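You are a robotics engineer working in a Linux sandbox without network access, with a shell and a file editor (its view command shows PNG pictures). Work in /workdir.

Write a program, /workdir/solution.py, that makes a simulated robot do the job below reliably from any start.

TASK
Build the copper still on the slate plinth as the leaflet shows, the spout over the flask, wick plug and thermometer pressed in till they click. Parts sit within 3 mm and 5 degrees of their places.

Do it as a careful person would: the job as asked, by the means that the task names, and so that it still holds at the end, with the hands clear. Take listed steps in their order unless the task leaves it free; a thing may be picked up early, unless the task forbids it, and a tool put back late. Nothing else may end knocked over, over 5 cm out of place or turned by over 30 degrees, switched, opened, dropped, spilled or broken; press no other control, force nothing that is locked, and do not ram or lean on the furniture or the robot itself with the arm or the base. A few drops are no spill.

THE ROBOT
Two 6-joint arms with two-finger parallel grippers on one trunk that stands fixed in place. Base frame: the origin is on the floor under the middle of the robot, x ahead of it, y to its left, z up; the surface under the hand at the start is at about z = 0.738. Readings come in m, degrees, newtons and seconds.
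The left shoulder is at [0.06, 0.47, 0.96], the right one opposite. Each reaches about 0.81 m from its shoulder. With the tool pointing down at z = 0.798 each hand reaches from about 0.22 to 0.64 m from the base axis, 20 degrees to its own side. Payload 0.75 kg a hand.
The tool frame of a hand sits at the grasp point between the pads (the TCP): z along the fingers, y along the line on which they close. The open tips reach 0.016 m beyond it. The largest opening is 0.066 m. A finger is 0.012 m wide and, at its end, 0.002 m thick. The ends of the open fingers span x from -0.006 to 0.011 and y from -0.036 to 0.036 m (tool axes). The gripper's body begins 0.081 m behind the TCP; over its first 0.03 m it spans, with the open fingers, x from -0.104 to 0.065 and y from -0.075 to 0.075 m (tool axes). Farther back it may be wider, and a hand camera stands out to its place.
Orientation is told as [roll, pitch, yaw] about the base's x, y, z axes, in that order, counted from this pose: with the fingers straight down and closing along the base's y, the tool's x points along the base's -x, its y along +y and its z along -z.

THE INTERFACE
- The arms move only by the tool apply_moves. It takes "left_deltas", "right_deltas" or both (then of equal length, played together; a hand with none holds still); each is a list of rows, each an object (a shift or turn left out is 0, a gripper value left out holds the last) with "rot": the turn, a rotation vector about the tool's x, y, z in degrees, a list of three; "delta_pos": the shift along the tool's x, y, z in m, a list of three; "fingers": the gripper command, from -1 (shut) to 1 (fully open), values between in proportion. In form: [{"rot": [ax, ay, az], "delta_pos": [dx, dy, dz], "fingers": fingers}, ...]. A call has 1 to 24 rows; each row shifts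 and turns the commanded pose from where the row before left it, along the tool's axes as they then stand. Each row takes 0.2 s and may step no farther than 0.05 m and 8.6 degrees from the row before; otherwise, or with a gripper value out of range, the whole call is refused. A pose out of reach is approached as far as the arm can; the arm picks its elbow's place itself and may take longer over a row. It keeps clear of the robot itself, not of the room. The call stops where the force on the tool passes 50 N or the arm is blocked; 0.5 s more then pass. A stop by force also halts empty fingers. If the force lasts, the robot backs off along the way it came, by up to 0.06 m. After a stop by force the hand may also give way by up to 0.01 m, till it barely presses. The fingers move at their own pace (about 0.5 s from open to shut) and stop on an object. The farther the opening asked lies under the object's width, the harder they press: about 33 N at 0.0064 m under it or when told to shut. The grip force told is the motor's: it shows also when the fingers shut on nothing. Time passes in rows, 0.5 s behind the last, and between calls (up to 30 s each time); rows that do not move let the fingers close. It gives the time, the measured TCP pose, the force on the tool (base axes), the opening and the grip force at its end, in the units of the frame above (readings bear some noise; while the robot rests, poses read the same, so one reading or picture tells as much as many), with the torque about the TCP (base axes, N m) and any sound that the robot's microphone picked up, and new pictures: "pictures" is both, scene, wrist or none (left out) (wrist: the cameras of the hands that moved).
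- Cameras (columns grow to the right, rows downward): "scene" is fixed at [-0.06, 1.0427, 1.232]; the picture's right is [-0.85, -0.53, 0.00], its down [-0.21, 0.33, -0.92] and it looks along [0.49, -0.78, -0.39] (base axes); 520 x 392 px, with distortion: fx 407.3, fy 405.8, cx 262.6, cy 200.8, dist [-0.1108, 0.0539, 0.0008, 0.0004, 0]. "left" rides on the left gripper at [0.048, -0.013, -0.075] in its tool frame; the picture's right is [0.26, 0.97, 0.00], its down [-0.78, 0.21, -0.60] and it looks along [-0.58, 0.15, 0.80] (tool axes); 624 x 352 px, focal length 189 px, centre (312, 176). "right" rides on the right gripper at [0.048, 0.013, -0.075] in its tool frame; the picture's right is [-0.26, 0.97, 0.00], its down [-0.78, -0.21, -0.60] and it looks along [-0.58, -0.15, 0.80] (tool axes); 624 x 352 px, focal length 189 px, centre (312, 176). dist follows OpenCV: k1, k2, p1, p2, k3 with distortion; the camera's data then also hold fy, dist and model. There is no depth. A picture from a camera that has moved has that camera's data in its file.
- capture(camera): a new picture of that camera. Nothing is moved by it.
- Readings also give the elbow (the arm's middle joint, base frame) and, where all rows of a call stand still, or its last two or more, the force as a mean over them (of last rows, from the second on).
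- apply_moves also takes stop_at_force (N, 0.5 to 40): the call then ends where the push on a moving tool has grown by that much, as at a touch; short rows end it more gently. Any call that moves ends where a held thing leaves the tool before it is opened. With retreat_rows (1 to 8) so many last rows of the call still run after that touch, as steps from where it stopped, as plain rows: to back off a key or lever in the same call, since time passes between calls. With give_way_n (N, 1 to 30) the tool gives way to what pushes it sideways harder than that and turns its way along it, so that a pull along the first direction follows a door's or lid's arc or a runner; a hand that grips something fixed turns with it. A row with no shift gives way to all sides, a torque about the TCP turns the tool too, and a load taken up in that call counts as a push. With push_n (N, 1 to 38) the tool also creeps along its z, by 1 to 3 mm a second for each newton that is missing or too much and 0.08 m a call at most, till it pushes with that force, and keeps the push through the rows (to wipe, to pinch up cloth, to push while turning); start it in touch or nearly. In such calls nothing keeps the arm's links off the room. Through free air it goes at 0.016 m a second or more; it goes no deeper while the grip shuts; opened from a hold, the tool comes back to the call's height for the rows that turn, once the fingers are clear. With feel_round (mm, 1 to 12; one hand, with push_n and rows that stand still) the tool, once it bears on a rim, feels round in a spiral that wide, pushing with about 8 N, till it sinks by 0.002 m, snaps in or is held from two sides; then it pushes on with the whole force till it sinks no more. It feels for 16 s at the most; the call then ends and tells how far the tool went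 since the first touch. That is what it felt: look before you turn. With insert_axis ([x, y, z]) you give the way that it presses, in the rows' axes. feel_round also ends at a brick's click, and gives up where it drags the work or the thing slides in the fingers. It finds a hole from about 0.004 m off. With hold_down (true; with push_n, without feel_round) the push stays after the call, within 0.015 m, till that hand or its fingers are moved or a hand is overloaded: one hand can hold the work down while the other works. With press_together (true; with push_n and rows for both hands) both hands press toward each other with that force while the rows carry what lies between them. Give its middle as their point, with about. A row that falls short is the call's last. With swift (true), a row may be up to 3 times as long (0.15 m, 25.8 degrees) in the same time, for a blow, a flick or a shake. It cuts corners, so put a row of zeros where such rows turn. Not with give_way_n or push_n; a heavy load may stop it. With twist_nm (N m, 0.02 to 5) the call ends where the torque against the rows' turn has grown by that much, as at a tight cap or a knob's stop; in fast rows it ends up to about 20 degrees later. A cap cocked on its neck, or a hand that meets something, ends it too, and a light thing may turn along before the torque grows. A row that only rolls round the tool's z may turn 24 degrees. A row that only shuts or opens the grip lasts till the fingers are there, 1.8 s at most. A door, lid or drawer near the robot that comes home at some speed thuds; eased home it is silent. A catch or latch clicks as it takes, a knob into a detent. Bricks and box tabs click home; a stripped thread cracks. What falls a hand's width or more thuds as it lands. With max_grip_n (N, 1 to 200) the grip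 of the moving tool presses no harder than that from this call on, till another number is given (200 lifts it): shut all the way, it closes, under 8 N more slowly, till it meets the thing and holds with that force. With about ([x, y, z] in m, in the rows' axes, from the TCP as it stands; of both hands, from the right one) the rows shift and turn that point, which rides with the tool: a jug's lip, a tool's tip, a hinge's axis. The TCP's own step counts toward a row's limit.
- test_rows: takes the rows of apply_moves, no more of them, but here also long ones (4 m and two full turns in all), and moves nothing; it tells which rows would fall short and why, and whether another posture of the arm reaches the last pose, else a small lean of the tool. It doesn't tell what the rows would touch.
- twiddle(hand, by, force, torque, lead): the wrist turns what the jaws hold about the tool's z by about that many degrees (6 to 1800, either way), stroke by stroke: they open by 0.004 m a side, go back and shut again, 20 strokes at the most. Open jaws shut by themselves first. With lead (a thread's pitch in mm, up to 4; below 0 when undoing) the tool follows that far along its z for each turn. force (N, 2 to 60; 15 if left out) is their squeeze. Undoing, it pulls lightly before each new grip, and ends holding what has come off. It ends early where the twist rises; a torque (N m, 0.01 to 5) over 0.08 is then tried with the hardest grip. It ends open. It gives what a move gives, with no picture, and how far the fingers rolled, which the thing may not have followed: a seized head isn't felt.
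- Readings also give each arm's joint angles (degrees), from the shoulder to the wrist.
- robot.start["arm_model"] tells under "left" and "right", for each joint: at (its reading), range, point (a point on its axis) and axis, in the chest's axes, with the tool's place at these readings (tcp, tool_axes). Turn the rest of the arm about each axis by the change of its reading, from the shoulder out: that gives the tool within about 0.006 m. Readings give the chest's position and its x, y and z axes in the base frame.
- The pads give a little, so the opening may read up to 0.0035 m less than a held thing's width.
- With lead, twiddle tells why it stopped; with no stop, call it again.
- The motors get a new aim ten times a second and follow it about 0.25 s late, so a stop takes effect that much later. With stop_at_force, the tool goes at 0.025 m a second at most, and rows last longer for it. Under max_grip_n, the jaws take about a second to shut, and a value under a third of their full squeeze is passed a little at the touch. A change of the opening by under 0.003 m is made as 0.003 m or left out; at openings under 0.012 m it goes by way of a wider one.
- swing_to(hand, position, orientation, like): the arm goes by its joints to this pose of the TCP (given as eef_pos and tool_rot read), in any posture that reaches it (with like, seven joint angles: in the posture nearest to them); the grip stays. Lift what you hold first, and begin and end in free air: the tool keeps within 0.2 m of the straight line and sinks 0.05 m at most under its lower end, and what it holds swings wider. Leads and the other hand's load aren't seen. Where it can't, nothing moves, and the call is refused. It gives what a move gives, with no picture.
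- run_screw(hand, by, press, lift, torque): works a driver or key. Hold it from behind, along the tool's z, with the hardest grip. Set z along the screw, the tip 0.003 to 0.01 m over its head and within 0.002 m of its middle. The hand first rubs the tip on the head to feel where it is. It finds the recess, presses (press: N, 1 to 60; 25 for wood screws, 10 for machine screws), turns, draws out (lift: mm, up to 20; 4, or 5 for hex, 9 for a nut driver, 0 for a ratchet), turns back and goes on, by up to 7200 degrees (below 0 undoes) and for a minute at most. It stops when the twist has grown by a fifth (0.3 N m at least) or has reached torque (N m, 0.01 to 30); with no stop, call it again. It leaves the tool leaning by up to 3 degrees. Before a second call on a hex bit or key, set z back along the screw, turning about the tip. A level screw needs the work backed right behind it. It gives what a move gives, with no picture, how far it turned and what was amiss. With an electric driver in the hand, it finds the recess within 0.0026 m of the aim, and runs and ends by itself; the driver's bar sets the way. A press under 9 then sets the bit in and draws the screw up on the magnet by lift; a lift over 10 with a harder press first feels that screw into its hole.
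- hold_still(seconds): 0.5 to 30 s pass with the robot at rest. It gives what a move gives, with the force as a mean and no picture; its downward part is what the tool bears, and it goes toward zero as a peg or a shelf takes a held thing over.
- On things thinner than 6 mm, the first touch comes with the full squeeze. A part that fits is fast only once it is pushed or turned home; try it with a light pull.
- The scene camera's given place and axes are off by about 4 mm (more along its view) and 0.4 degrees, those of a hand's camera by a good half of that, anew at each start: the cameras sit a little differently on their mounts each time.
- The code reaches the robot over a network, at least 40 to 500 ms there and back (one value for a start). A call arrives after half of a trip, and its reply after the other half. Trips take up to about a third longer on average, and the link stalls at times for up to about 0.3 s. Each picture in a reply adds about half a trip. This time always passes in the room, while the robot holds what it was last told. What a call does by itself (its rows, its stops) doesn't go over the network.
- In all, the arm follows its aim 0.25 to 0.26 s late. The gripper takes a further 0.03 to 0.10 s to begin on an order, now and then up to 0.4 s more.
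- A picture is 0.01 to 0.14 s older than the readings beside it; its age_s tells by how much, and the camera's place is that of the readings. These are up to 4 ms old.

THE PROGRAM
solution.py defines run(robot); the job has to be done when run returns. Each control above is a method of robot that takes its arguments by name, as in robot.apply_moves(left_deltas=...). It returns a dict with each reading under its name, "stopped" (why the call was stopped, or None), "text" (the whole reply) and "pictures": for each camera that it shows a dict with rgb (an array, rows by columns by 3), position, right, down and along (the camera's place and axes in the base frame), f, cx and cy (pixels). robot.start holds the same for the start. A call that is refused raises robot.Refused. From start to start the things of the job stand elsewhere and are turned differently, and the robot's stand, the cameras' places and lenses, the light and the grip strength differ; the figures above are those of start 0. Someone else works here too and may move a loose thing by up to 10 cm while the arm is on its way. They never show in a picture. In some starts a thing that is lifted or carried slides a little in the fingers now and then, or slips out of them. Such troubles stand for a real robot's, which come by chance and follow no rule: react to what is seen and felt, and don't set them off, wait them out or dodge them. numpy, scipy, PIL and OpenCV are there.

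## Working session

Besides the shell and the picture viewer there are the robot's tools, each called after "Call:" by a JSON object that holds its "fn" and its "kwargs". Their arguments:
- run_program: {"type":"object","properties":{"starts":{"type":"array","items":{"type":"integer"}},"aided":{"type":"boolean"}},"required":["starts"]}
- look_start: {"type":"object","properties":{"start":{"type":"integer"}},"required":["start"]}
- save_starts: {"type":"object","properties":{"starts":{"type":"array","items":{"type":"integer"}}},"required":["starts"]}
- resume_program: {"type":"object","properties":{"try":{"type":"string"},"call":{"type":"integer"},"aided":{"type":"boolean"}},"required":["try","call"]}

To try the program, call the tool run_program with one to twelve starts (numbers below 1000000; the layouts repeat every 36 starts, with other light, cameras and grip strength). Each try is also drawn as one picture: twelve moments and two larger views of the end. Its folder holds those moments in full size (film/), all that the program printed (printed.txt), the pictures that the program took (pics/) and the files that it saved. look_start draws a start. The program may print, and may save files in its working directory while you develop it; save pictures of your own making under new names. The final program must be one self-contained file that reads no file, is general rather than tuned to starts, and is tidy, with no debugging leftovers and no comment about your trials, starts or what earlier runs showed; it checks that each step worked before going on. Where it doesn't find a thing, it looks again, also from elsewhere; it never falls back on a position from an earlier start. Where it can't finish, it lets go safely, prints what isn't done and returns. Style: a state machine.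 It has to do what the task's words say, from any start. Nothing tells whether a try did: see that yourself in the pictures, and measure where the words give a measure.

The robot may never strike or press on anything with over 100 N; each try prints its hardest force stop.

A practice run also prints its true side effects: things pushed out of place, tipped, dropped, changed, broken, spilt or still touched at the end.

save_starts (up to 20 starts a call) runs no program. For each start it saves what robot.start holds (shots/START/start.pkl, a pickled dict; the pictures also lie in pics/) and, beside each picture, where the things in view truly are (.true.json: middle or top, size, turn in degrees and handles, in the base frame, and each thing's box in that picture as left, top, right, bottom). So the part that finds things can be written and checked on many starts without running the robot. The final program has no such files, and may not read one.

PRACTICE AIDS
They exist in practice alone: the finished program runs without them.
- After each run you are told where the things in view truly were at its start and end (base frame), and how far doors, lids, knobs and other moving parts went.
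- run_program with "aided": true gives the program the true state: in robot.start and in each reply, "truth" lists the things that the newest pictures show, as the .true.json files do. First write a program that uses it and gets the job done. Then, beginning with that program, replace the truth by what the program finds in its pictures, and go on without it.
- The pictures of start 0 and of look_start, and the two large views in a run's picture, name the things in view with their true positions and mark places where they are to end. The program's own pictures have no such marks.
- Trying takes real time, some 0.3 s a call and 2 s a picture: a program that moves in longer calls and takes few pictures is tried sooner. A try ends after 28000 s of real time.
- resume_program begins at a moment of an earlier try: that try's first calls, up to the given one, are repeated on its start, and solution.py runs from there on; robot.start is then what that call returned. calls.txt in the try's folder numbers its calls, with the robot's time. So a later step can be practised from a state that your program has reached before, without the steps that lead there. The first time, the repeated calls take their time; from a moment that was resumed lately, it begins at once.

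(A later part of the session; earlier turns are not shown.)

```bash
cd /workdir && cat src/f_* src/g_*
```

```text
# ---------------------------------------------------------------- the arms

SHOULDER = {"left": np.array([0.06, 0.47, 0.96]), "right": np.array([0.06, -0.47, 0.96])}
UPPER_ARM, FOREARM, HAND = np.array([0.06, 0.0, 0.3]), 0.3, 0.1998
Q_LOW = np.array([-125.0, -70.0, 20.0, -167.0, -97.0, -167.0])
Q_HIGH = np.array([125.0, 68.5, 168.0, 167.0, 118.0, 167.0])
SHOULDER_END, ELBOW_END = 69.9, 15.5
REST = np.array([0.0, -45.0, 125.0, 0.0, 70.0, 0.0])
STIFFNESS = np.array([4.0, 6.0, 5.0, 1.3, 1.5, 1.0])        # N m per degree
JERK = np.array([0.08, 0.15, 0.18, 0.18, 0.18, 0.1])        # degrees by which a short joint move lands off
SHARED_LEAD = np.array([0.5, 0.0, 0.4, 0.8, 0.6, 0.6])      # how far a joint's leads for both ways change together
WIDEST = 0.066
STATES = 2 * 15 + 6 * (len(SHAPES) + 3)

# One finger in the tool frame, with y counted outward from its pad.
FINGER_TIP = np.array([(-1, 0, 16), (8.2, 0, 16), (-1, 3, 16), (8.2, 3.5, 16)]) * MM
FINGER_HEEL = np.array([(-25.4, 6.5, -53), (18.9, 5, -34.5), (-25.4, 25, -53), (18.9, 23.7, -34.5)]) * MM
FINGER_ROOT = np.array([(x, y, z) for y in (6, 26) for x, z in
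                        ((19, -34), (25.8, -44), (25.5, -53), (18.3, -75), (-18.3, -75), (-24, -53))]) * MM
FINGER_POINTS = np.vstack([FINGER_TIP + s * (FINGER_HEEL - FINGER_TIP) for s in (0, .08, .18, .3, .45, .7, 1)]
                          + [FINGER_ROOT])
# Balls (x, y, z, radius) that fill the right hand's body; the left hand is its mirror image.
HAND_BALLS = np.array([(-80, 0, -115, 33), (-45, 0, -105, 22), (54, 14, -84, 14), (35, 14, -85, 8),
                       *[(0, y, -97, 30) for y in (-44, -15, 15, 44)],
                       (0, 0, -135, 36), (0, 0, -170, 34), (0, 0, -200, 36)]) * MM


def both_fingers(points, opening):
    return [(points + [0, opening / 2, 0]) * [1, side, 1] for side in (1, -1)]


def links(q):
    """Elbow, wrist and tool pose as seen from the shoulder, and the joints' axes (q in degrees, any leading shape)."""
    waist = rot(2, q[..., 0])
    fore = waist @ rot(1, q[..., 1] + q[..., 2])
    rolled = fore @ rot(2, q[..., 3])
    R = rolled @ rot(1, q[..., 4]) @ rot(2, q[..., 5])
    elbow = waist @ rot(1, q[..., 1]) @ UPPER_ARM
    wrist = elbow + FOREARM * fore[..., 2]
    T = np.zeros(q.shape[:-1] + (4, 4))
    T[..., :3, :3], T[..., :3, 3], T[..., 3, 3] = R, wrist + HAND * R[..., 2], 1.0
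    axes = np.stack([waist[..., 2], waist[..., 1], waist[..., 1], fore[..., 2], rolled[..., 1], R[..., 2]], -2)
    return elbow, wrist, T, axes


def forward(shoulder, q):
    T = links(q)[2]
    T[..., :3, 3] += shoulder
    return T


def joint_jacobian(shoulder, q, point):
    """Shift of a point on the tool and turn of the tool, per degree of each joint."""
    elbow, wrist, _, axes = links(q)
    levers = point - shoulder - np.array([0 * elbow] * 2 + [elbow] + [wrist] * 3)
    return np.vstack([np.cross(axes, levers).T, axes.T]) * math.radians(1)


def inverse(shoulder, T):
    """Joint angles for tool poses, for both ways of the wrist (axis -2); nan where out of reach."""
    R = T[..., :3, :3]
    w = T[..., :3, 3] - HAND * R[..., 2] - shoulder
    d, upper = np.linalg.norm(w, axis=-1), np.linalg.norm(UPPER_ARM)
    waist = np.degrees(np.arctan2(w[..., 1], w[..., 0]))
    lean = np.arctan2(np.hypot(w[..., 0], w[..., 1]), w[..., 2])
    with np.errstate(invalid="ignore"):
        lift = lean - np.arccos((upper ** 2 + d * d - FOREARM ** 2) / (2 * upper * d))
        fore = np.degrees(lean + np.arccos((FOREARM ** 2 + d * d - upper ** 2) / (2 * FOREARM * d)))
    lift = np.degrees(lift - math.atan2(UPPER_ARM[0], UPPER_ARM[2]))
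    M = np.swapaxes(rot(2, waist) @ rot(1, fore), -1, -2) @ R
    first = np.degrees(np.arctan2(M[..., 1, 2], M[..., 0, 2]))
    bend = np.degrees(np.arccos(np.clip(M[..., 2, 2], -1, 1)))
    last = np.degrees(np.arctan2(M[..., 2, 1], -M[..., 2, 0]))
    return np.stack([np.stack([waist, lift, fore - lift, wrap(first + flip), side * bend, wrap(last + flip)], -1)
                     for side, flip in ((1, 0), (-1, 180))], -2)


class Trouble(Exception):
    """A step did not work."""


class Arm:
    """One arm. Its joints truly stand some degrees off their readings; they are soft and stick,
    so the command has to lead them. Angles and poses given to it are true ones."""

    def __init__(self, robot, hand, index):
        self.robot, self.hand, self.index = robot, hand, slice(index, index + 15)
        self.errors = np.zeros(15)      # joint offsets, their part that goes with the posture, the shoulder's shift
        self.lead = np.array([[0.2, 0.0, 0.6, 0.4, 0.4, 0.4], [-0.2, -1.5, -0.6, -0.4, -0.4, -0.4]])
        self.way, self.snapped = np.zeros(6), False
        self.balls = HAND_BALLS * [1, -1 if hand == "left" else 1, 1, 1]
        self.read(robot.start)
        self.aim = self.came_from = self.settled_at = self.q
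        self.camera = self.hue = self.load = self.load_merit = None

    # What the arm's readings and estimated errors give.

    def read(self, reply):
        """Takes in the readings; the joint angles are sharpened by the finer reading of the TCP."""
        hand, side = self.hand, -1 if self.hand == "left" else 1
        self.opening = reply[hand + "_grip_width"]
        self.snapped |= any(sound in str(reply.get("heard")) for sound in ("snap", "click"))
        self.wrench = np.r_[reply[hand + "_ft_force"], reply[hand + "_moment"]]
        q = np.array(reply[hand + "_joint angles"])[[0, 1, 3, 4, 5, 6]] * [side, 1, 1, side, 1, side]
        R = Rotation.from_euler("xyz", reply[hand + "_tool_rot"], degrees=True).as_matrix() * [-1, 1, -1]
        T = forward(SHOULDER[hand], q)
        weight = np.repeat([1 / (0.05 * MM), 1 / math.radians(0.05)], 3)
        J = joint_jacobian(SHOULDER[hand], q, T[:3, 3]) * weight[:, None]
        miss = np.r_[reply[hand + "_eef_pos"] - T[:3, 3], rotvec(R @ T[:3, :3].T)] * weight
        self.q = q + np.linalg.solve(J.T @ J + np.eye(6) / 0.05 ** 2, J.T @ miss)
        self.correct(0.0)

    def correct(self, change):
        self.errors += change
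        self.bias = self.errors[:6] + self.errors[6:12]
        self.shoulder = SHOULDER[self.hand] + self.errors[12:]
        self.angles = self.q + self.bias
        self.T = forward(self.shoulder, self.angles)

    def jacobian(self, pivot):
        J, joints = np.zeros((6, STATES)), joint_jacobian(self.shoulder, self.angles, pivot)
        J[:, self.index] = np.hstack([joints, joints, np.eye(6, 3)])
        return J

    def solve(self, T):
        """Joint angles for tool poses, for both ways of the wrist; nan where they are out of range."""
        q = inverse(self.shoulder, T)
        return np.where(((q - self.bias > Q_LOW) & (q - self.bias < Q_HIGH)).all(-1, keepdims=True), q, np.nan)

    def solve_near(self, T, near):
        """Joint angles for tool poses with the wrist bent the way it is in near."""
        return self.solve(T)[..., int(near[4] < 0), :]

    def body_balls(self, q):
        """Middles and radii of the balls that fill the hand and the arm."""
        elbow, wrist, T, _ = links(q)
        hand = self.balls[:, :3] @ np.swapaxes(T[..., :3, :3], -1, -2) + T[..., None, :3, 3]
        s = np.linspace(0, 0.86, 7)[:, None]
        arm = [elbow[..., None, :] + s * (wrist - elbow)[..., None, :], (0.4 + 0.6 * s[::2]) * elbow[..., None, :]]
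        return np.concatenate([hand] + arm, -2) + self.shoulder, np.r_[self.balls[:, 3], np.full(11, 0.04)]

    def fingers(self):
        """The convex pieces of both fingers, in the base frame."""
        return [apply(self.T, finger) for piece in (np.vstack([FINGER_TIP, FINGER_HEEL]), FINGER_ROOT)
                for finger in both_fingers(piece, self.opening)]

    # Moving.

    def send(self, rows, **options):
        reply = self.robot.apply_moves(**{self.hand + "_deltas": rows}, **options)
        self.read(reply)
        return reply

    def command(self, aims, pace=1.0):
        """Sends the commanded joint angles through the aims."""
        rows, q0 = [], self.aim
        for q1 in np.clip(aims, [-174, -100, ELBOW_END, -174, -104, -174], [174, SHOULDER_END, 177, 174, 125, 174]):
            rough = links(np.linspace(q0, q1, 12))[2]
            length = np.linalg.norm(np.diff(rough[:, :3, 3], axis=0), axis=1).max() * 11
            angle = max(np.linalg.norm(rotvec(a[:3, :3].T @ b[:3, :3])) for a, b in zip(rough, rough[1:])) * 11
            count = math.ceil(max(length / 0.045, math.degrees(angle) / 8, np.abs(q1 - q0).max() / 9, 1e-3) / pace)
            qs = np.linspace(q0, q1, count + 1)
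            poses = links(qs)[2]
            for q, a, b in zip(qs[1:], poses, poses[1:]):
                step = inv(a) @ b
                rows.append((q, {"delta_pos": step[:3, 3].tolist(), "rot": np.degrees(rotvec(step)).tolist()}))
            q0 = q1
        for i in range(0, len(rows), 24):
            batch = rows[i:i + 24]
            reply = self.send([row for _, row in batch])
            self.aim = batch[-1][0]
            if reply["stopped"] or "out of reach" in reply["text"]:
                self.swing(self.angles)
                raise Trouble(f"the {self.hand} arm fell short ({reply['stopped'] or 'out of reach'})")

    def swing(self, angles):
        """Goes to the angles by the robot's own joint move, which also passes a straight wrist."""
        q, side = angles - self.bias, -1 if self.hand == "left" else 1
        T = forward(SHOULDER[self.hand], q)
        turned = Rotation.from_matrix(T[:3, :3] * [-1, 1, -1]).as_euler("xyz", degrees=True)
        like = np.insert(q * [side, 1, 1, side, 1, side], 2, 0.0)
        try:
            self.read(self.robot.swing_to(hand=self.hand, position=T[:3, 3].tolist(), orientation=turned.tolist(),
                                          like=like.tolist()))
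        except self.robot.Refused as refusal:
            raise Trouble(f"the {self.hand} arm could not swing ({refusal})")
        self.aim, self.way = q, np.zeros(6)

    def follow(self, path, pace=1.0, learn=True):
        """Moves the joints through the path of angles. Each command leads its joint by what that needs;
        the command of a joint that is to stay rests midway between its two leads."""
        aims, way = [], None
        q = self.came_from = self.q
        for target in np.array(path) - self.bias:
            before, way = way, np.sign(target - q) * (np.abs(target - q) > 0.4 * JERK)
            lead = np.where(way == 0, self.lead.mean(0), np.where(way > 0, *self.lead))
            if before is None or (way != before).any():
                aims.append(q + lead)
            q = np.where(way == 0, q, target)
            aims.append(q + lead)
        self.command(aims, pace)
        self.way = way
        if learn:
            self.learn()

    def learn(self):
        """Notes by how much the joints trail their command after a move through free air."""
        for j, (lead, moved) in enumerate(zip(np.clip(self.aim - self.q, -3.5, 3.5), self.q - self.came_from)):
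            way = self.way[j] or np.sign(moved) * (abs(moved) > JERK[j])
            k = int(way < 0)
            change = lead - self.lead[k, j]
            if way and abs(moved) > 0.06:
                self.lead[k, j] += change * (0.8 if abs(moved) > 3 else 0.5)
                self.lead[1 - k, j] += change * SHARED_LEAD[j] * (0.8 if abs(moved) > 3 else 0.2)
            elif change * way > 0:
                self.lead[k, j] += 0.7 * change
        self.lead = -np.sort(-self.lead, axis=0)

    def travel(self, route):
        for q in route:
            bends = self.q[4], q[4] - self.bias[4]
            if min(bends) > 4 or max(bends) < -4:
                self.follow([q])
            else:
                for piece in np.linspace(self.angles, q, 2 + int(np.abs(q - self.angles).max() / 60))[1:]:
                    self.swing(piece)

    def reach(self, goal, near):
        """The joint angles, not far from near, that come closest to a pose within their ranges and with a bent wrist."""
        low, high = Q_LOW - [0, 0, 3.5, 4, 4, 4], Q_HIGH + [0, 0.5, 4, 4, 4, 4]
        (low if near[4] > self.bias[4] else high)[4] = math.copysign(5.0, near[4] - self.bias[4])

        def misfit(q):
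            T = forward(self.shoulder, q + self.bias)
            return np.r_[(T - goal)[:3, 3] / MM, np.degrees(rotvec(T @ inv(goal))) * [1, 1, 0.4], (q + self.bias - near) / 80]

        found = least_squares(misfit, np.clip(near - self.bias, low, high), bounds=(low, high), ftol=1e-4)
        if np.abs(found.fun).max() > 6:
            raise Trouble(f"the {self.hand} arm does not reach")
        return found.x + self.bias

    def line(self, goal, pace=0.5, learn=True):
        """Takes the tool straight to a pose nearby."""
        start, path = self.T, [self.angles]
        length = np.linalg.norm(self.miss(goal, start[:3, 3]) * [1, 1, 1, 0.1, 0.1, 0.1])
        for share in np.linspace(0, 1, 2 + int(length / 0.012))[1:]:
            path.append(self.reach(blend(start, goal, share), path[-1]))
        self.follow(path[1:], pace, learn)

    def miss(self, goal, point):
        """The step that would take the tool to the goal, told at a point that rides with the tool."""
        carried = goal @ inv(self.T)
        return np.r_[apply(carried, point) - point, rotvec(carried)]

    def settle(self, goal, point, across, upright=1.5, lean=0.8, slope=(0, 0), tries=12, learn=True):
        """Corrects the pose by the fewest joints that do it, till a point (in the tool frame) is in its place.

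        The tolerances are in mm and degrees; across counts from a line of that slope through the place."""
        weight = np.diag(1 / np.array([across * MM] * 2 + [upright * MM] + [math.radians(lean)] * 3))
        weight[:2, 2] = -weight[0, 0] * np.array(slope)
        for attempt in range(tries):
            miss = weight @ self.miss(goal, apply(self.T, point))
            if max(math.hypot(*miss[:2]), abs(miss[2]), np.linalg.norm(miss[3:])) < 1 + attempt / tries:
                break
            J = weight @ joint_jacobian(self.shoulder, self.angles, apply(self.T, point))
            choices = []
            for mask in range(1, 64):
                A = J * [mask >> j & 1 for j in range(6)]
                dq = np.linalg.solve(A.T @ A + np.eye(6) * 0.05, A.T @ miss)
                if (np.abs(dq) > 0.4 * JERK).any():
                    choices.append((np.sum((miss - A @ dq) ** 2) + 0.6 * np.sum((A * JERK) ** 2) + 0.05 * dq @ dq, mask, dq))
            if choices:
                self.follow([self.angles + min(choices)[2]], learn=learn)

    def slope(self, point):
        """How far aside a point (in the tool frame) goes for each unit that the shoulder alone lifts it."""
        way = joint_jacobian(self.shoulder, self.angles, apply(self.T, point))[:3, 1]
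        return way[:2] / way[2]

    def bearing(self):
        """The upward force on the tool, as the shoulder's motor tells it."""
        way = joint_jacobian(self.shoulder, self.angles, self.T[:3, 3])[:, 1]
        return way @ self.wrench / way[2]

    def sink(self, point, drop):
        """Lowers a point (in the tool frame) by the shoulder alone. True if it bears on something before that."""
        low, aim, forces = apply(self.T, point)[2] - drop, self.q + self.lead.mean(0), []
        over = 0.0
        while apply(self.T, point)[2] > low:
            if over > 1.0 or over > 0.45 and forces[-1] > min(forces) + 2.0:
                return True
            aim[1] = self.q[1] + self.lead[0, 1] + max(over, -0.1) + 0.26
            self.command([aim.copy()], pace=0.2)
            over = aim[1] - self.q[1] - self.lead[0, 1]
            forces.append(self.bearing())
        return False

    def push(self, force, point, anchor):
        """Presses down harder by so many newtons at a point, and steers the tool back over the anchor pose."""
        J = joint_jacobian(self.shoulder, self.angles, point)
        miss = self.miss(anchor, point) * [1, 1, 0, 1, 1, 1]
        weighted = J * np.repeat([1, 0.15], 3)[:, None]
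        back = np.linalg.solve(weighted.T @ weighted + 2e-7 * np.eye(6), weighted.T @ (miss * np.repeat([1, 0.15], 3)))
        self.command([self.aim - force * J[2] / math.radians(1) / STIFFNESS + 0.7 * back], pace=0.4)

    def relax(self):
        """Takes the push off."""
        self.command([self.q + self.lead.mean(0)], pace=0.3)

    def grip(self, opening):
        self.send([{"fingers": float(np.clip(2 * opening / WIDEST - 1, -1, 1))}])


# ---------------------------------------------------------------- what is known of the room

MOUNT = {hand: pose([0.0478, side * 0.0125, -0.0747], Rotation.from_matrix(np.array(
    [[-side * 0.2558, 0.9667, 0], [-0.7757, -side * 0.2052, -0.5968], [-0.577, -side * 0.1528, 0.8023]]).T).as_matrix())
    for hand, side in (("left", -1), ("right", 1))}
POSTURE_ERROR = np.array([0.15, 0.25, 0.25, 0.3, 0.3, 0.3])
ARM_ERROR = np.r_[1.2, 1.2, 1.2, 3, 3, 3, POSTURE_ERROR, [4 * MM] * 3]
BALL = unit(np.array([(x, y, z) for x in (-1, 0, 1) for y in (-1, 0, 1) for z in (-1, 0, 1) if x or y or z]))


class FingerEdges(Shape):
    """The outline of the open fingers, by which a camera's place on its hand is measured."""

    def __init__(self):
        lines = [(FINGER_TIP[0], FINGER_TIP[1], 0.1, 0.9, 6), (FINGER_TIP[3], FINGER_HEEL[3], 0.03, 0.8, 40),
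                 (FINGER_TIP[0], FINGER_HEEL[0], 0.03, 0.7, 40)]
        points = np.vstack([a + np.linspace(s0, s1, n)[:, None] * (b - a) for a, b, s0, s1, n in lines])
        runs = np.vstack([np.tile(unit(b - a), (n, 1)) for a, b, _, _, n in lines])
        runs = np.vstack([runs, runs * [1, -1, 1]])
        self.creases = np.hstack([np.vstack(both_fingers(points, WIDEST)), runs, runs])
        self.solids = self.back = ()
        self.middle, self.radius = np.zeros(3), 0.0


class Thing:
    """A pose that hangs on a parent (an arm, another thing or nothing), with six entries in the world's covariance."""

    def __init__(self, name, parent, local, index):
        self.name, self.parent, self.local, self.index = name, parent, local, slice(index, index + 6)
        self.shape = SHAPES.get(name)
        self.known = False          # its place is known
        self.moved = False          # a hand has been at it
        self.built = False          # it sits where the leaflet shows it

    @property
    def T(self):
        return self.parent.T @ self.local if self.parent else self.local

    @property
    def body(self):
        return Body(self.name, self.shape, self.T)

    def own_jacobian(self, pivot):
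        T = self.T
        R = T[:3, :3]
        return np.block([[R, np.cross(R.T, pivot - T[:3, 3]).T], [0 * R, R]])

    def jacobian(self, pivot):
        J = self.parent.jacobian(pivot) if self.parent else np.zeros((6, STATES))
        J[:, self.index] = self.own_jacobian(pivot)
        return J

    def correct(self, change):
        self.local = self.local @ pose(change[:3], turn(change[3:]))


class World:
    """One Kalman filter over the arms' errors, the cameras' mounts, the table and all things on it."""

    def __init__(self, robot):
        self.robot, self.P = robot, np.zeros((STATES, STATES))
        self.arms = [Arm(robot, "left", 0), Arm(robot, "right", 15)]
        indices = iter(range(30, STATES, 6))
        self.table = Thing("table", None, pose([0.45, 0, 0.74]), next(indices))
        self.P[self.table.index, self.table.index] = scatter(0, 0, height=10)
        self.things = {name: Thing(name, self.table, np.eye(4), next(indices)) for name in SHAPES}
        for arm in self.arms:
            self.P[arm.index, arm.index] = np.diag(ARM_ERROR) ** 2
            arm.camera = Thing("camera", arm, MOUNT[arm.hand], next(indices))
            self.P[arm.camera.index, arm.camera.index] = scatter(1.4, 0.25, height=3)
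        self.ground = None
        self.frames = [*self.arms, *[arm.camera for arm in self.arms], self.table, *self.things.values()]

    @property
    def floor(self):
        return self.table.T[2, 3]

    def other(self, arm):
        return self.arms[arm is self.arms[0]]

    def bodies(self, *without):
        return [t.body for t in self.things.values() if t.known and t not in without]

    # The filter.

    def update(self, H, S, step, after=0.0):
        """Takes in that the quantities H x, of covariance S, were found at step with the covariance after."""
        K = np.linalg.solve(S, H @ self.P).T
        self.P -= K @ (S - after) @ K.T
        self.P = (self.P + self.P.T) / 2
        change = K @ step
        for frame in self.frames:
            frame.correct(change[frame.index])

    def loosen(self, thing, S):
        """The thing may have moved: adds a covariance, told in base axes about its middle."""
        back = np.linalg.inv(thing.own_jacobian(thing.body.middle))
        self.P[thing.index, thing.index] += back @ S @ back.T

    def drift(self, arm, least=0.0):
        """The part of the arm's errors that goes with its posture changes as it moves."""
        keep = math.exp(-np.sum((arm.q - arm.settled_at) ** 2) / 35 ** 2 - least)
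        arm.settled_at, i = arm.q.copy(), slice(arm.index.start + 6, arm.index.start + 12)
        self.P[i] *= keep
        self.P[:, i] *= keep
        self.P[i, i] += np.diag(POSTURE_ERROR ** 2) * (1 - keep ** 2)
        arm.correct(np.r_[np.zeros(6), arm.errors[6:12] * (keep - 1), np.zeros(3)])

    def hang(self, thing, parent):
        """From now on the thing moves with that parent."""
        T = thing.T
        old = thing.jacobian(T[:3, 3]) - parent.jacobian(T[:3, 3])
        A = np.eye(STATES)
        A[thing.index] = np.linalg.solve(thing.own_jacobian(T[:3, 3]), old)
        self.P = A @ self.P @ A.T
        thing.parent, thing.local = parent, inv(parent.T) @ T

    def put(self, thing, T, S, parent=None):
        """Forgets where the thing was: it is at T, within the covariance S, on the parent or the table."""
        thing.parent = parent or self.table
        thing.local, thing.known = inv(thing.parent.T) @ T, True
        self.P[thing.index] = self.P[:, thing.index] = 0
        self.loosen(thing, S)

    def tie(self, thing, frame, T, pivot, noise):
        """Takes in that the thing is at T, which moves with the frame, within the noise (about the pivot)."""
        H = thing.jacobian(pivot) - frame.jacobian(pivot)
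        carried = T @ inv(thing.T)
        self.update(H, H @ self.P @ H.T + noise, np.r_[apply(carried, pivot) - pivot, rotvec(carried)])

    def doubt(self, thing, frame, pivot):
        """The covariance of a thing's pose as seen from a frame."""
        H = thing.jacobian(pivot) - frame.jacobian(pivot)
        return H @ self.P @ H.T

    # Pictures.

    def shoot(self, arm):
        """A picture from the resting arm, with the readings that go with it."""
        reply = arm.send([{"delta_pos": [0.0, 0.0, 0.0]}], pictures="wrist")
        self.other(arm).read(reply)
        for each in self.arms:
            self.drift(each)
        return reply["pictures"][arm.hand]

    def picture(self, arm):
        """A new view, with the hands masked out."""
        shot = self.shoot(arm)
        other = self.other(arm)
        balls = [middle + radius * BALL for middle, radius in zip(*other.body_balls(other.angles))]
        view = View(shot, arm.camera.T, arm.fingers() + other.fingers() + balls)
        view.arm, view.q = arm, arm.q
        return view

    @contextmanager
    def recall(self, view):
        """Lets the arm stand, in thought, where it took the view."""
        arm, now = view.arm, view.arm.q
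        arm.q = view.q
        self.drift(arm)
        view.camera = arm.camera.T
        yield arm
        view.camera, arm.q = arm.camera.T, now
        self.drift(arm)

    def measure_mount(self, arm):
        """Finds the camera's place on the hand from the open fingers in its picture."""
        view = View(self.shoot(arm), arm.camera.T)
        H = arm.jacobian(arm.T[:3, 3]) - arm.camera.jacobian(arm.T[:3, 3])
        S = H @ self.P @ H.T + scatter(0.2, 0.05)
        match = fit(view, Body("fingers", FingerEdges(), arm.T), S)
        if match and match.support > 0.5:
            self.update(H, S, match.step, match.covariance)
            return True
        return False

    def match(self, view, thing, slack=None):
        """Fits one thing to the view and takes in the result; slack is a covariance by which it may have moved.

        Gives True if it is there, False if it isn't and None if the view can't tell."""
        arm, body = view.arm, thing.body
        view.camera = arm.camera.T
        others, sight = self.bodies(thing), body.middle - view.camera[:3, 3]
        distance, edges = np.linalg.norm(sight), Edges(view, body, others)
        H = thing.jacobian(body.middle) - arm.camera.jacobian(body.middle)
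        S = H @ self.P @ H.T + scatter(0.2 + 1.2 * distance, 0.02 / body.shape.radius,
                                       0.3 + distance * (2 + 0.2 / body.shape.radius), axis=sight / distance)
        match = fit(view, body, S, others, edges)
        if match and slack is not None and match.merit < (arm.load_merit - 0.12 if thing is arm.load else 0.7):
            moved = fit(view, body, S + slack, others, edges)
            if moved and moved.merit > max(match.merit + 0.1, 0.35):
                match, S = moved, S + slack
                self.loosen(thing, slack)
        if match is None or match.merit < 0.27:
            return False if match and match.count > 50 else None
        self.update(H, S, match.step, match.covariance)
        if thing is arm.load:
            arm.load_merit = match.merit
        return True

    def absorb(self, view, slack):
        """Fits all known things to the view; gives what it told of each."""
        shown = [(len(Edges(view, t.body, self.bodies(t), cell=4)), t) for t in self.things.values() if t.known]
        seen = {thing: self.match(view, thing, slack.get(thing))
                for count, thing in sorted(shown, key=lambda pair: -pair[0]) if count >= 12}
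        view.camera = view.arm.camera.T
        return seen

    def look(self, arm, slack=None):
        """Takes a picture and fits all known things to it; gives the view and what it told of each."""
        view, slack = self.picture(arm), dict(slack or {})
        if arm.load:
            self.loosen(arm.load, scatter(0.2, 0.08, 0.05, 0.3, axis=arm.T[:3, 1]))
            slack[arm.load] = scatter(3, 1, 0.2, 6, axis=arm.T[:3, 1])
        return view, self.absorb(view, slack)

    def review(self, views):
        """Fits all known things to earlier views afresh; gives those that the views speak against."""
        for arm in self.arms:
            self.P[arm.index, arm.index] += np.diag(0.2 * ARM_ERROR) ** 2
        votes = {thing: 0 for thing in self.things.values() if thing.known}
        for thing in votes:
            self.loosen(thing, scatter(2, 0, 0, 1) if thing.parent is self.table else scatter(0.5, 0.2))
        for view in views:
            with self.recall(view):
                for thing, there in self.absorb(view, {}).items():
                    votes[thing] += {True: 1, False: -1, None: 0}[there]
        return [thing for thing in votes if votes[thing] < 0]

    def stray(self, body, views):
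        """The body at a pose nearby that the views bear out clearly better, if there is one."""
        others = self.bodies(self.things[body.name])

        def merit(candidate):
            return sum(m.merit for m in (fit(view, candidate, scatter(0.7, 0.5), others) for view in views) if m)

        matches = [fit(view, body.at(shifted(body.T, rise * UP)), scatter(4, 6), others) for view in views for rise in (0, 0.01)]
        best = max((match.body for match in matches if match), key=merit, default=body)
        return best if merit(best) > merit(body) + 0.09 * len(views) else None

    # Taking and leaving things.

    def take(self, arm, thing):
        """The fingers have shut on the thing: it rides along with them."""
        self.drift(arm, 0.03)
        self.hang(thing, arm)
        arm.load, arm.load_merit, thing.built = thing, 0.55, False
        self.loosen(thing, scatter(0.4, 1.5, 2.0, 0.7, axis=arm.T[:3, 1]))

    def square(self, arm, pad):
        """Takes in that the axis of the load runs square between the pads, at that point (in the tool frame)."""
        T, across, pad = arm.load.T, arm.T[:3, 1], apply(arm.T, pad)
        axis = T[:3, 2]
        point = T[:3, 3] + axis * ((pad - T[:3, 3]) @ axis)
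        squared = turn_between(axis, axis - across * (axis @ across))
        T = nudged(T, np.r_[across * ((pad - point) @ across), rotvec(squared)], point)
        noise = scatter(100, 0, 0.3, axis=across) + scatter(0, 100, 0, 0.5, axis=unit(np.cross(across, axis)))
        self.tie(arm.load, arm, T, point, noise)

    def leave(self, arm, parent):
        """The fingers have opened: the load stays on the parent."""
        self.drift(arm, 0.03)
        self.hang(arm.load, parent)
        arm.load = None

    def lay(self, thing):
        """Takes in that the thing rests on the table."""
        T, middle = thing.T, thing.body.middle
        if upright(T):
            T = nudged(T, np.r_[0, 0, 0, rotvec(turn_between(T[:3, 2], UP))], middle)
        T = shifted(T, (self.floor - thing.body.at(T).bottom) * UP)
        self.tie(thing, self.table, T, middle, scatter(100, 0.2 if upright(T) else 100, 0.3, 100))
```

```bash
cd /workdir && cat src/h_*
```

```text
# ---------------------------------------------------------------- keeping clear

PLATFORM = np.array([(-1.0, -1.0, 0.0), (0.175, 1.0, 0.84)])
FAR = 0.03
PUSHING_OPENING = 0.011
DRAG_RADIUS = 0.088     # the mean distance of the plinth's friction from its middle


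class Space:
    """What one arm, with its fingers so far open, has to keep clear of."""

    def __init__(self, world, arm, opening, bodies, load=None, partner_at=()):
        self.arm, self.bodies, self.floor, self.ground = arm, bodies, world.floor, world.ground
        self.points = np.vstack(both_fingers(FINGER_POINTS, opening))
        if load:
            points = load.shape.points
            self.points = np.vstack([self.points, apply(inv(arm.T) @ load.T, points[::1 + len(points) // 90])])
        partner, self.partner = world.other(arm), np.zeros((0, 4))
        fingers = np.vstack(both_fingers(np.array([(3, 4, 4), (0, 10, -22), (0, 15, -55)]) * MM, partner.opening))
        for q in partner_at:
            self.partner = np.vstack([self.partner, np.column_stack(partner.body_balls(q)),
                                      np.c_[apply(forward(partner.shoulder, q), fingers), [0.016, 0.022, 0.03] * 2]])

    def gaps(self, q):
        """For each row of joint angles the distance to each obstacle, up to FAR."""
        T = forward(self.arm.shoulder, q)
        middles, radii = self.arm.body_balls(q)
        points = np.concatenate([self.points @ np.swapaxes(T[:, :3, :3], 1, 2) + T[:, None, :3, 3], middles], 1)
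        radii = np.r_[np.zeros(len(self.points)), radii + 4 * MM] * np.ones((len(q), 1))
        columns = [points[..., 2] - self.floor - radii, box_distance(points, *PLATFORM) - radii]
        flat, radii = points.reshape(-1, 3), radii.ravel()
        if self.ground:
            columns.append(self.ground.distance(flat) - radii)
        if len(self.partner):
            columns.append((cdist(flat, self.partner[:, :3]) - self.partner[:, 3]).min(1) - radii - 0.012)
        spans = cdist(flat, np.reshape([body.middle for body in self.bodies], (-1, 3))) - radii[:, None]
        for body, span in zip(self.bodies, spans.T):
            gap = np.full(len(flat), FAR)
            k = np.flatnonzero(span < body.shape.radius + FAR)
            gap[k] = body.shape.distance(apply(inv(body.T), flat[k]), radii[k] + FAR) - radii[k]
            columns.append(gap)
        return np.minimum(np.stack([c.reshape(len(q), -1).min(1) for c in columns], 1), FAR)

    def route(self, goal):
        """Joint angles to pass, in straight joint moves, from where the arm stands to the goal."""
        arm, ends = self.arm, np.array([self.arm.angles, goal])
        poses, end_gaps = forward(arm.shoulder, ends), self.gaps(ends)
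        nodes = list(ends)
        for q, T in zip(ends, poses):
            back = unit((arm.shoulder - T[:3, 3]) * [1, 1, 0])
            moves = [(4, 0), (8, 0), (13, 0), (19, 0), (26, 0), (5, 5), (10, 5), (17, 8), (25, 10), (3, 12), (12, 16)]
            nodes += list(arm.solve_near(np.array([shifted(T, (a * UP + b * back) / 100) for a, b in moves]), q))
            for wrist in (ends[0, 3:], ends[1, 3:], (0, 45, ends[0, 5]), (0, 45, ends[1, 5])):
                nodes += [np.r_[q[0], -25, 105, wrist], np.r_[q[0], -20, 70, wrist]]
        nodes = np.array([q for q in nodes if np.isfinite(q).all()])

        def clear(qs):
            T = forward(arm.shoulder, qs)
            away = cdist(T[:, :3, 3], poses[:, :3, 3]) + 0.001 * np.abs(qs[:, None, 3:] - ends[:, 3:]).max(2)
            need = np.minimum((np.minimum(0.7 * end_gaps, end_gaps - MM) + 0.15 * away[..., None]).min(1), 0.022)
            return (self.gaps(qs) >= need).all(1)

        nodes = nodes[np.r_[True, True, clear(nodes[2:])]]
        spans = np.abs(nodes[:, None] - nodes) * [1.0, 1.0, 0.7, 0.35, 0.35, 0.25]
        costs, tested = np.linalg.norm(spans, axis=2) + 8.0, set()
        costs += 60.0 * (nodes[:, None, 4] * nodes[:, 4] < 0) * (1 + 2 * (np.minimum(
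            *np.meshgrid(*[forward(arm.shoulder, nodes)[:, 2, 3]] * 2)) < self.floor + 0.25))
        while True:
            lengths, before = dijkstra(costs, indices=1, return_predecessors=True)
            if not np.isfinite(lengths[0]):
                raise Trouble(f"the {arm.hand} arm finds no free way")
            path = [0]
            while path[-1] != 1:
                path.append(before[path[-1]])
            for i, j in zip(path, path[1:]):
                if (i, j) not in tested:
                    tested.add((i, j))
                    if not clear(np.linspace(nodes[i], nodes[j], 4 + int(spans[i, j].sum() / 1.5))[1:-1]).all():
                        costs[i, j] = costs[j, i] = np.inf
                        break
            else:
                return nodes[path[1:]]


def strain(arm, q):
    """The cost of joint angles near their limits, a stretched elbow or a straight wrist."""
    q = q - arm.bias
    room = np.minimum(q - Q_LOW, Q_HIGH - q) / [15, 12, 22, 25, 12, 20]
    room = np.concatenate([room, (np.abs(q[..., 4:5]) - 7) / 25], -1)
    return np.where((room > 0).all(-1), (2.5 * np.maximum(1 - room, 0) ** 2).sum(-1), np.inf)


# ---------------------------------------------------------------- choosing grips and ways

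PITCHES = np.array([-100, -88, -76, -66, -56, -45, -30, -15, 0, 12, 24, 36, 46, 55, 63, 70, 77, 84, 92, 100, 115, 130])
TURNS = np.r_[0:360:15, 7, 22, 158, 173, 187, 202, 338, 353]


def grips(step):
    """Tool poses in the part's frame, by pitch about the line of the pads and turn about the part's axis."""
    R = rot(2, TURNS)[None] @ (rot(0, np.array([90, -90])) if step.endwise else rot(1, 180 - PITCHES))[:, None]
    G = np.zeros(R.shape[:2] + (4, 4))
    G[..., :3, :3], G[..., 3, 3] = R, 1.0
    G[..., :3, 3] = (step.band * UP - R @ pad_point(step) / MM) * MM
    return G


def pad_point(step):
    """Where the part's axis passes between the pads, in the tool frame."""
    return np.array([3.6 - 0.07 * step.reach, 0, 16 - step.reach]) * MM


def open_for(step):
    return min(WIDEST, (step.width + step.play) * MM)


def levelled(step, T, arm):
    """The same pose of a round part, told with its y axis level and, if it stands, across the arm."""
    if step.keyed:
        return T
    level = np.cross(UP, T[:3, 2] if abs(T[2, 2]) < 0.97 else T[:3, 3] - arm.shoulder)
    return T @ pose(rotation=rot(2, heading(T[:3, :3].T @ level) - 90))


def rate(space, tools, rise):
    """Cost and joint angles (for both ways of the wrist) of tool poses that are reached from above."""
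    arm = space.arm
    qs = [arm.solve(tools + np.outer([0, 0, s * rise, 0], [0, 0, 0, 1])) for s in (0, 0.35, 1)]
    lean = np.degrees(np.arccos(np.clip(-tools[..., 2, 2], -1, 1)))
    cost = strain(arm, qs[0]) + 0.5 * strain(arm, qs[2]) + (lean[..., None] / 55) ** 2
    cost[~(np.abs(qs[2] - qs[0]).max(-1) < 40)] = np.inf
    for q, least in zip(qs, (1.0 * MM, 1.0 * MM, 6 * MM)):
        k = np.isfinite(cost)
        if k.any():
            gaps = space.gaps(q[k])
            crowding = (1.2 * np.maximum(1 - gaps / 0.016, 0) ** 3).sum(1)
            cost[k] += np.where(gaps.min(1) > least, crowding, np.inf)
    return cost, qs[0]


@dataclass
class Leg:
    """One move of a part by one arm."""
    step: Step
    arm: Arm
    cost: float = np.inf
    grip: np.ndarray = None         # the tool's pose in the part's frame
    pick: np.ndarray = None         # joint angles at the pick
    place: np.ndarray = None        # and at the goal
    onto: Thing = None              # what the part is put on
    goal: np.ndarray = None         # its pose on that, unless it goes to its seat

    @property
    def final(self):
        return self.goal is None


def pick_rise(step):
    return (SHAPES[step.name].high[2] / MM - step.band + step.reach + 22) * MM


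def seat_rise(step):
    return max((step.depth + step.over + 26) * MM, pick_rise(step))


def pair(step, arm, picks, places):
    """The best pick and place that share a grip."""
    (c0, q0), (c1, q1) = picks, places
    best = Leg(step, arm)
    for p in range(len(c0)):
        a, b = np.argwhere(np.isfinite(c0[p])), np.argwhere(np.isfinite(c1[p]))
        if len(a) and len(b):
            qa, qb = q0[p][tuple(a.T)], q1[p][tuple(b.T)]
            cost = c0[p][tuple(a.T)][:, None] + 1.3 * c1[p][tuple(b.T)] + 1.5 * (a[:, 1:] != b[:, 1]) + step.risk
            cost += cdist(qa[:, 3:], qb[:, 3:], "cityblock") / 250 + np.abs(qa[:, 3:] - REST[3:]).sum(1)[:, None] / 400
            if step.keyed:
                cost[a[:, :1] != b[:, 0]] = np.inf
            i, j = np.unravel_index(np.argmin(cost), cost.shape)
            if cost[i, j] < best.cost:
                best = Leg(step, arm, cost[i, j], grips(step)[p, a[i, 0]], qa[i], qb[j])
    return best


def room(world, points, *without):
    """How far the table is free round each point, but for some things."""
    taken = np.vstack([apply(b.T, b.shape.points[::3]) for b in world.bodies(*without)])
    return np.minimum(cKDTree(taken[:, :2]).query(points[:, :2])[0], world.ground.room_at(points))


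def free_spots(world, step, count=7):
    """Places on the table, within reach of both arms, where the part can be put down."""
    thing = world.things[step.name]
    spots = np.stack(np.meshgrid(np.arange(0.23, 0.62, 0.015), np.arange(-0.33, 0.34, 0.015), [world.floor]), -1).reshape(-1, 3)
    free = room(world, spots, thing) - thing.shape.high[1]
    reach = np.max([np.linalg.norm((spots - arm.shoulder)[:, :2], axis=1) for arm in world.arms], axis=0)
    merit = np.where(free > 0.018, np.minimum(free, max(0.05, thing.shape.radius)) - 0.3 * reach, -np.inf)
    chosen = []
    while len(chosen) < count and np.isfinite(merit.max()):
        chosen.append(spots[np.argmax(merit)])
        merit[np.linalg.norm(spots - chosen[-1], axis=1) < 0.055] = -np.inf
    return chosen


def rests(world, step):
    """Poses in which the part stays put on its way, each with what it then rests on."""
    shape, holder, ways = SHAPES[step.name], world.things["holder"], [np.eye(4)]
    if step.name == "pipe":
        ways = resting_poses("pipe")[1:]
        for R in rot(2, np.arange(60, 301, 30)) if holder.known else ():
            T = holder.T @ PIPE_IN_HOLDER @ pose(rotation=R)
            if room(world, apply(T, shape.points[::5]), holder, world.things["pipe"]).min() > 0.018:
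                yield T, holder
    if step.clicks:
        ways += [pose([0, 0, step.width * MM / 2], rot(2, a) @ rot(1, 90)) @ at(z=-step.band) for a in range(0, 360, 90)]
    if step.keyed:
        ways = [pose(rotation=rot(2, a)) @ way for way in ways for a in range(0, 360, 60)]
    for T in (shifted(way, spot) for spot in free_spots(world, step) for way in ways):
        if not step.keyed or room(world, apply(T, shape.points[::5]), world.things[step.name]).min() > 0.018:
            yield T, world.table


def seat_pose(world, step):
    """Where the part is to sit, on the parts as they stand."""
    things = world.things
    T = pose((things[step.base].T @ step.seat)[:3, 3], things["plinth"].T[:3, :3])
    if step.name == "pipe":
        span = apply(things["coil"].T, [0, 0, 0.094]) - T[:3, 3]
        T[:3, :3] = rot(2, heading(span))
        T[:3, 3] += T[:3, 0] * (np.linalg.norm(span[:2]) - PIPE_SPAN * MM) / 2
    return T


def drawn_place(world, step):
    """Where the leaflet has the part, on the plinth as it stands."""
    below = next((other for other in STEPS if other.name == step.base), None)
    return (drawn_place(world, below) if below else world.things["plinth"].T) @ step.seat


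def options(world, step, T, rise, others):
    """For each arm the costs and joint angles of all grips on the part at that pose, among the other bodies."""
    bodies = others + [world.things[step.name].body.at(T)]
    return [rate(Space(world, arm, open_for(step), bodies), levelled(step, T, arm) @ grips(step), rise) for arm in world.arms]


def foreseen(world, step, done):
    """The bodies round the step's part as they will stand when some other steps are done."""
    places = {other.name: drawn_place(world, other) for other in done if not world.things[other.name].built}
    return [body.at(places.get(body.name, body.T)) for body in world.bodies(world.things[step.name])]


def plan(world, step, aside=False):
    """The next leg of a part's way to its seat: straight there, or aside to a spot where it is gripped anew."""
    thing, kinds = world.things[step.name], step.kinds()
    now, then = world.bodies(thing), foreseen(world, step, STEPS[:ORDER[step.name]])
    seat = drawn_place(world, step) if aside else seat_pose(world, step)

    def rated(T, rise, others):
        return [options(world, kind, T, rise(kind), others) for kind in kinds]

    def best(picks, places):
        return min((pair(kind, arm, a, b) for kind, *both in zip(kinds, picks, places)
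                    for arm, a, b in zip(world.arms, *both)), key=lambda each: each.cost)

    picks, seats = rated(thing.T, pick_rise, now), rated(seat, seat_rise, then)
    legs = [] if aside else [replace(best(picks, seats), onto=world.things[step.base])]
    if aside or legs[0].cost > 6:
        for rest, onto in rests(world, step):
            there = rated(rest, pick_rise, now)
            leg, onward = best(picks, there), best(rated(rest, pick_rise, then) if aside else there, seats)
            legs.append(replace(leg, cost=0.55 * leg.cost + onward.cost + 1.5, onto=onto, goal=inv(onto.T) @ rest))
    leg = min(legs, key=lambda each: each.cost, default=None)
    if leg is None or not np.isfinite(leg.cost):
        raise Trouble(f"no grip takes the {step.name} to its place")
    leg.grip = inv(thing.T) @ levelled(step, thing.T, leg.arm) @ leg.grip
    return leg


def in_the_way(world, step):
    """Later steps whose parts have to go aside now: they hem in this step's part, or the growing still will hem them in."""
    def pick_cost(each, others):
        return min(20.0, *(cost.min() for kind in each.kinds()[1:]
                           for cost, _ in options(world, kind, world.things[kind.name].T, pick_rise(kind), others)))

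    part = world.things[step.name]
    cost = pick_cost(step, world.bodies(part))
    for later in STEPS[ORDER[step.name] + 1:]:
        thing = world.things[later.name]
        if thing.known and not thing.built:
            if cost > 9 and pick_cost(step, world.bodies(part, thing)) < cost - 6:
                yield later
            elif (pick_cost(later, foreseen(world, later, STEPS[:ORDER[later.name]])) > 9 and
                  pick_cost(later, foreseen(world, later, [step])) > pick_cost(later, world.bodies(thing)) + 1):
                yield later


def towed(T, ring, shift):
    """The plinth's pose after one of its rings was pulled by that shift; it trails behind the ring."""
    for _ in range(6):
        pin = apply(T, ring)
        lever = pin - T[:3, 3]
        T = nudged(T, np.r_[shift, np.cross(lever, shift) / (DRAG_RADIUS ** 2 + lever @ lever)] / 6, pin)
    return T


def plan_tow(world, home):
    """The leg that brings the plinth's rings into better reach, if that is worth it; it stays near its home pose."""
    plinth, rings = world.things["plinth"], np.array([tow.seat[:3, 3] for tow in TOWS])
    outline = plinth.shape.solids[0].creases[::5, :3]

    def hardship(T, leeway=1.0):
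        reach = cdist(apply(T, rings)[:, :2], [arm.shoulder[:2] for arm in world.arms]).min(1)
        reach[0] += 0.03 * ramp(reach[0] - reach[1], 0.08, 0.12)     # the hand has to come round the pillar
        strayed = max(np.linalg.norm((T - home)[:2, 3]) / 0.044, angle_between(T[:3, 0], home[:3, 0]) / 26) > leeway
        return np.sum((np.maximum(reach - [0.62, 0.63, 0.64], 0) / 0.02) ** 2) + 100 * strayed

    worth = hardship(plinth.T, 1.08) - (4 if plinth.moved else 10)
    choices = [(tow, towed(plinth.T, ring, np.r_[shift, 0])) for tow, ring in zip(TOWS, rings) for shift in 0.08 * disc(33)]
    least = np.minimum(room(world, apply(plinth.T, outline), plinth) - 0.002, 0.012)
    picks = {(id(tow), arm): rate(Space(world, arm, open_for(tow), world.bodies()), plinth.T @ tow.seat @ grips(tow), pick_rise(tow))
             for tow in TOWS for arm in world.arms}
    for tow, goal in sorted(((tow, T) for tow, T in choices if hardship(T) < worth), key=lambda each: hardship(each[1])):
        arms = [arm for arm in world.arms if picks[id(tow), arm][0].min() < 5.5]
        swept = np.linspace(apply(plinth.T, outline), apply(goal, outline), 4)[1:]
        if arms and (room(world, swept.reshape(-1, 3), plinth).reshape(3, -1) > least).all():
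            for arm in arms:
                space = Space(world, arm, open_for(tow), world.bodies(plinth))
                leg = pair(tow, arm, picks[id(tow), arm], rate(space, goal @ tow.seat @ grips(tow), pick_rise(tow)))
                if np.isfinite(leg.cost) and np.abs(leg.place - leg.pick).max() < 60:
                    return replace(leg, grip=tow.seat @ leg.grip, onto=world.table, goal=inv(world.table.T) @ goal)
    return None


def plan_carry(world, step, arm, goal, rise):
    """The turn about its axis with which the held part is best put at the goal, and the joint angles there."""
    thing = arm.load
    hold, across = inv(thing.local), (inv(goal) @ levelled(step, goal, arm))[:3, 1]
    spins = [0.0] if step.keyed else np.arange(0, 360, 7.5) + heading(across) - heading(hold[:3, 1])
    spins = np.array([pose(rotation=rot(2, a)) for a in spins])
    space = Space(world, arm, open_for(step), world.bodies(thing))
    cost, q = rate(space, goal @ spins @ hold, rise)
    cost = cost + np.abs(q - arm.angles)[..., 3:].sum(-1) / 300 + 1.2 * (q[..., 4] * arm.angles[4] < 0)
    i, j = np.unravel_index(np.argmin(np.nan_to_num(cost, nan=np.inf)), cost.shape)
    if not np.isfinite(cost[i, j]):
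        raise Trouble(f"the {step.name} can't be set down as it is held")
    return spins[i], q[i, j]


def plan_push(world, step):
    """The arm and the joint angles with which the finger tips best press on a plug's head."""
    tools = seat_pose(world, step) @ grips(replace(step, band=step.head + step.depth, reach=0))
    rated = [(arm, *rate(Space(world, arm, PUSHING_OPENING, world.bodies(world.things[step.name])), tools, 0.03))
             for arm in world.arms]
    arm, cost, q = min(rated, key=lambda each: each[1].min())
    if not np.isfinite(cost.min()):
        raise Trouble(f"no hand can press on the {step.name}")
    return arm, q.reshape(-1, 6)[cost.argmin()]


def viewpoints(space, point, slant, others):
    """Joint angles and places from which an arm's camera sees a point, best first.

    It should look down by about slant, and another way than from the other places."""
    arm = space.arm
    d, high, around, roll = (a.ravel() for a in np.meshgrid(
        [0.15, 0.18, 0.22, 0.27, 0.33, 0.4, 0.48], [10, 22, 35, 50, 65, 78], np.arange(0, 360, 18), [0, -35, 35, 90, -90, 140, 220]))
    R = rot(2, around) @ rot(1, 90 + high) @ rot(2, 90 + roll)
    cameras = np.tile(np.eye(4), (len(d), 1, 1))
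    cameras[:, :3, :3], cameras[:, :3, 3] = R @ rot(0, -20), point - d[:, None] * R[:, :, 2]
    q = arm.solve(cameras @ inv(arm.camera.local))
    cost = d / 0.07 + ((high - slant) / 30) ** 2
    for eye in others:
        alike = R[:, :, 2] @ unit(point - eye)
        cost += 1.2 * (R[:, :2, 2] @ unit((point - eye)[:2])) ** 2 + 3.0 * ramp(alike, 0.8, 1.0)
    cost = cost[:, None] + strain(arm, q) + np.abs(q[..., 3:] - REST[3:]).sum(-1) / 150 + 2.0 * (q[..., 4] < 0)
    order = np.argsort(np.nan_to_num(cost, nan=np.inf).ravel())[:np.isfinite(cost).sum()]
    for start in range(0, min(len(order), 800), 80):
        batch = order[start:start + 80]
        for k in batch[space.gaps(q.reshape(-1, 6)[batch]).min(1) > 0.024]:
            yield q.reshape(-1, 6)[k], cameras[k // 2, :3, 3]
```

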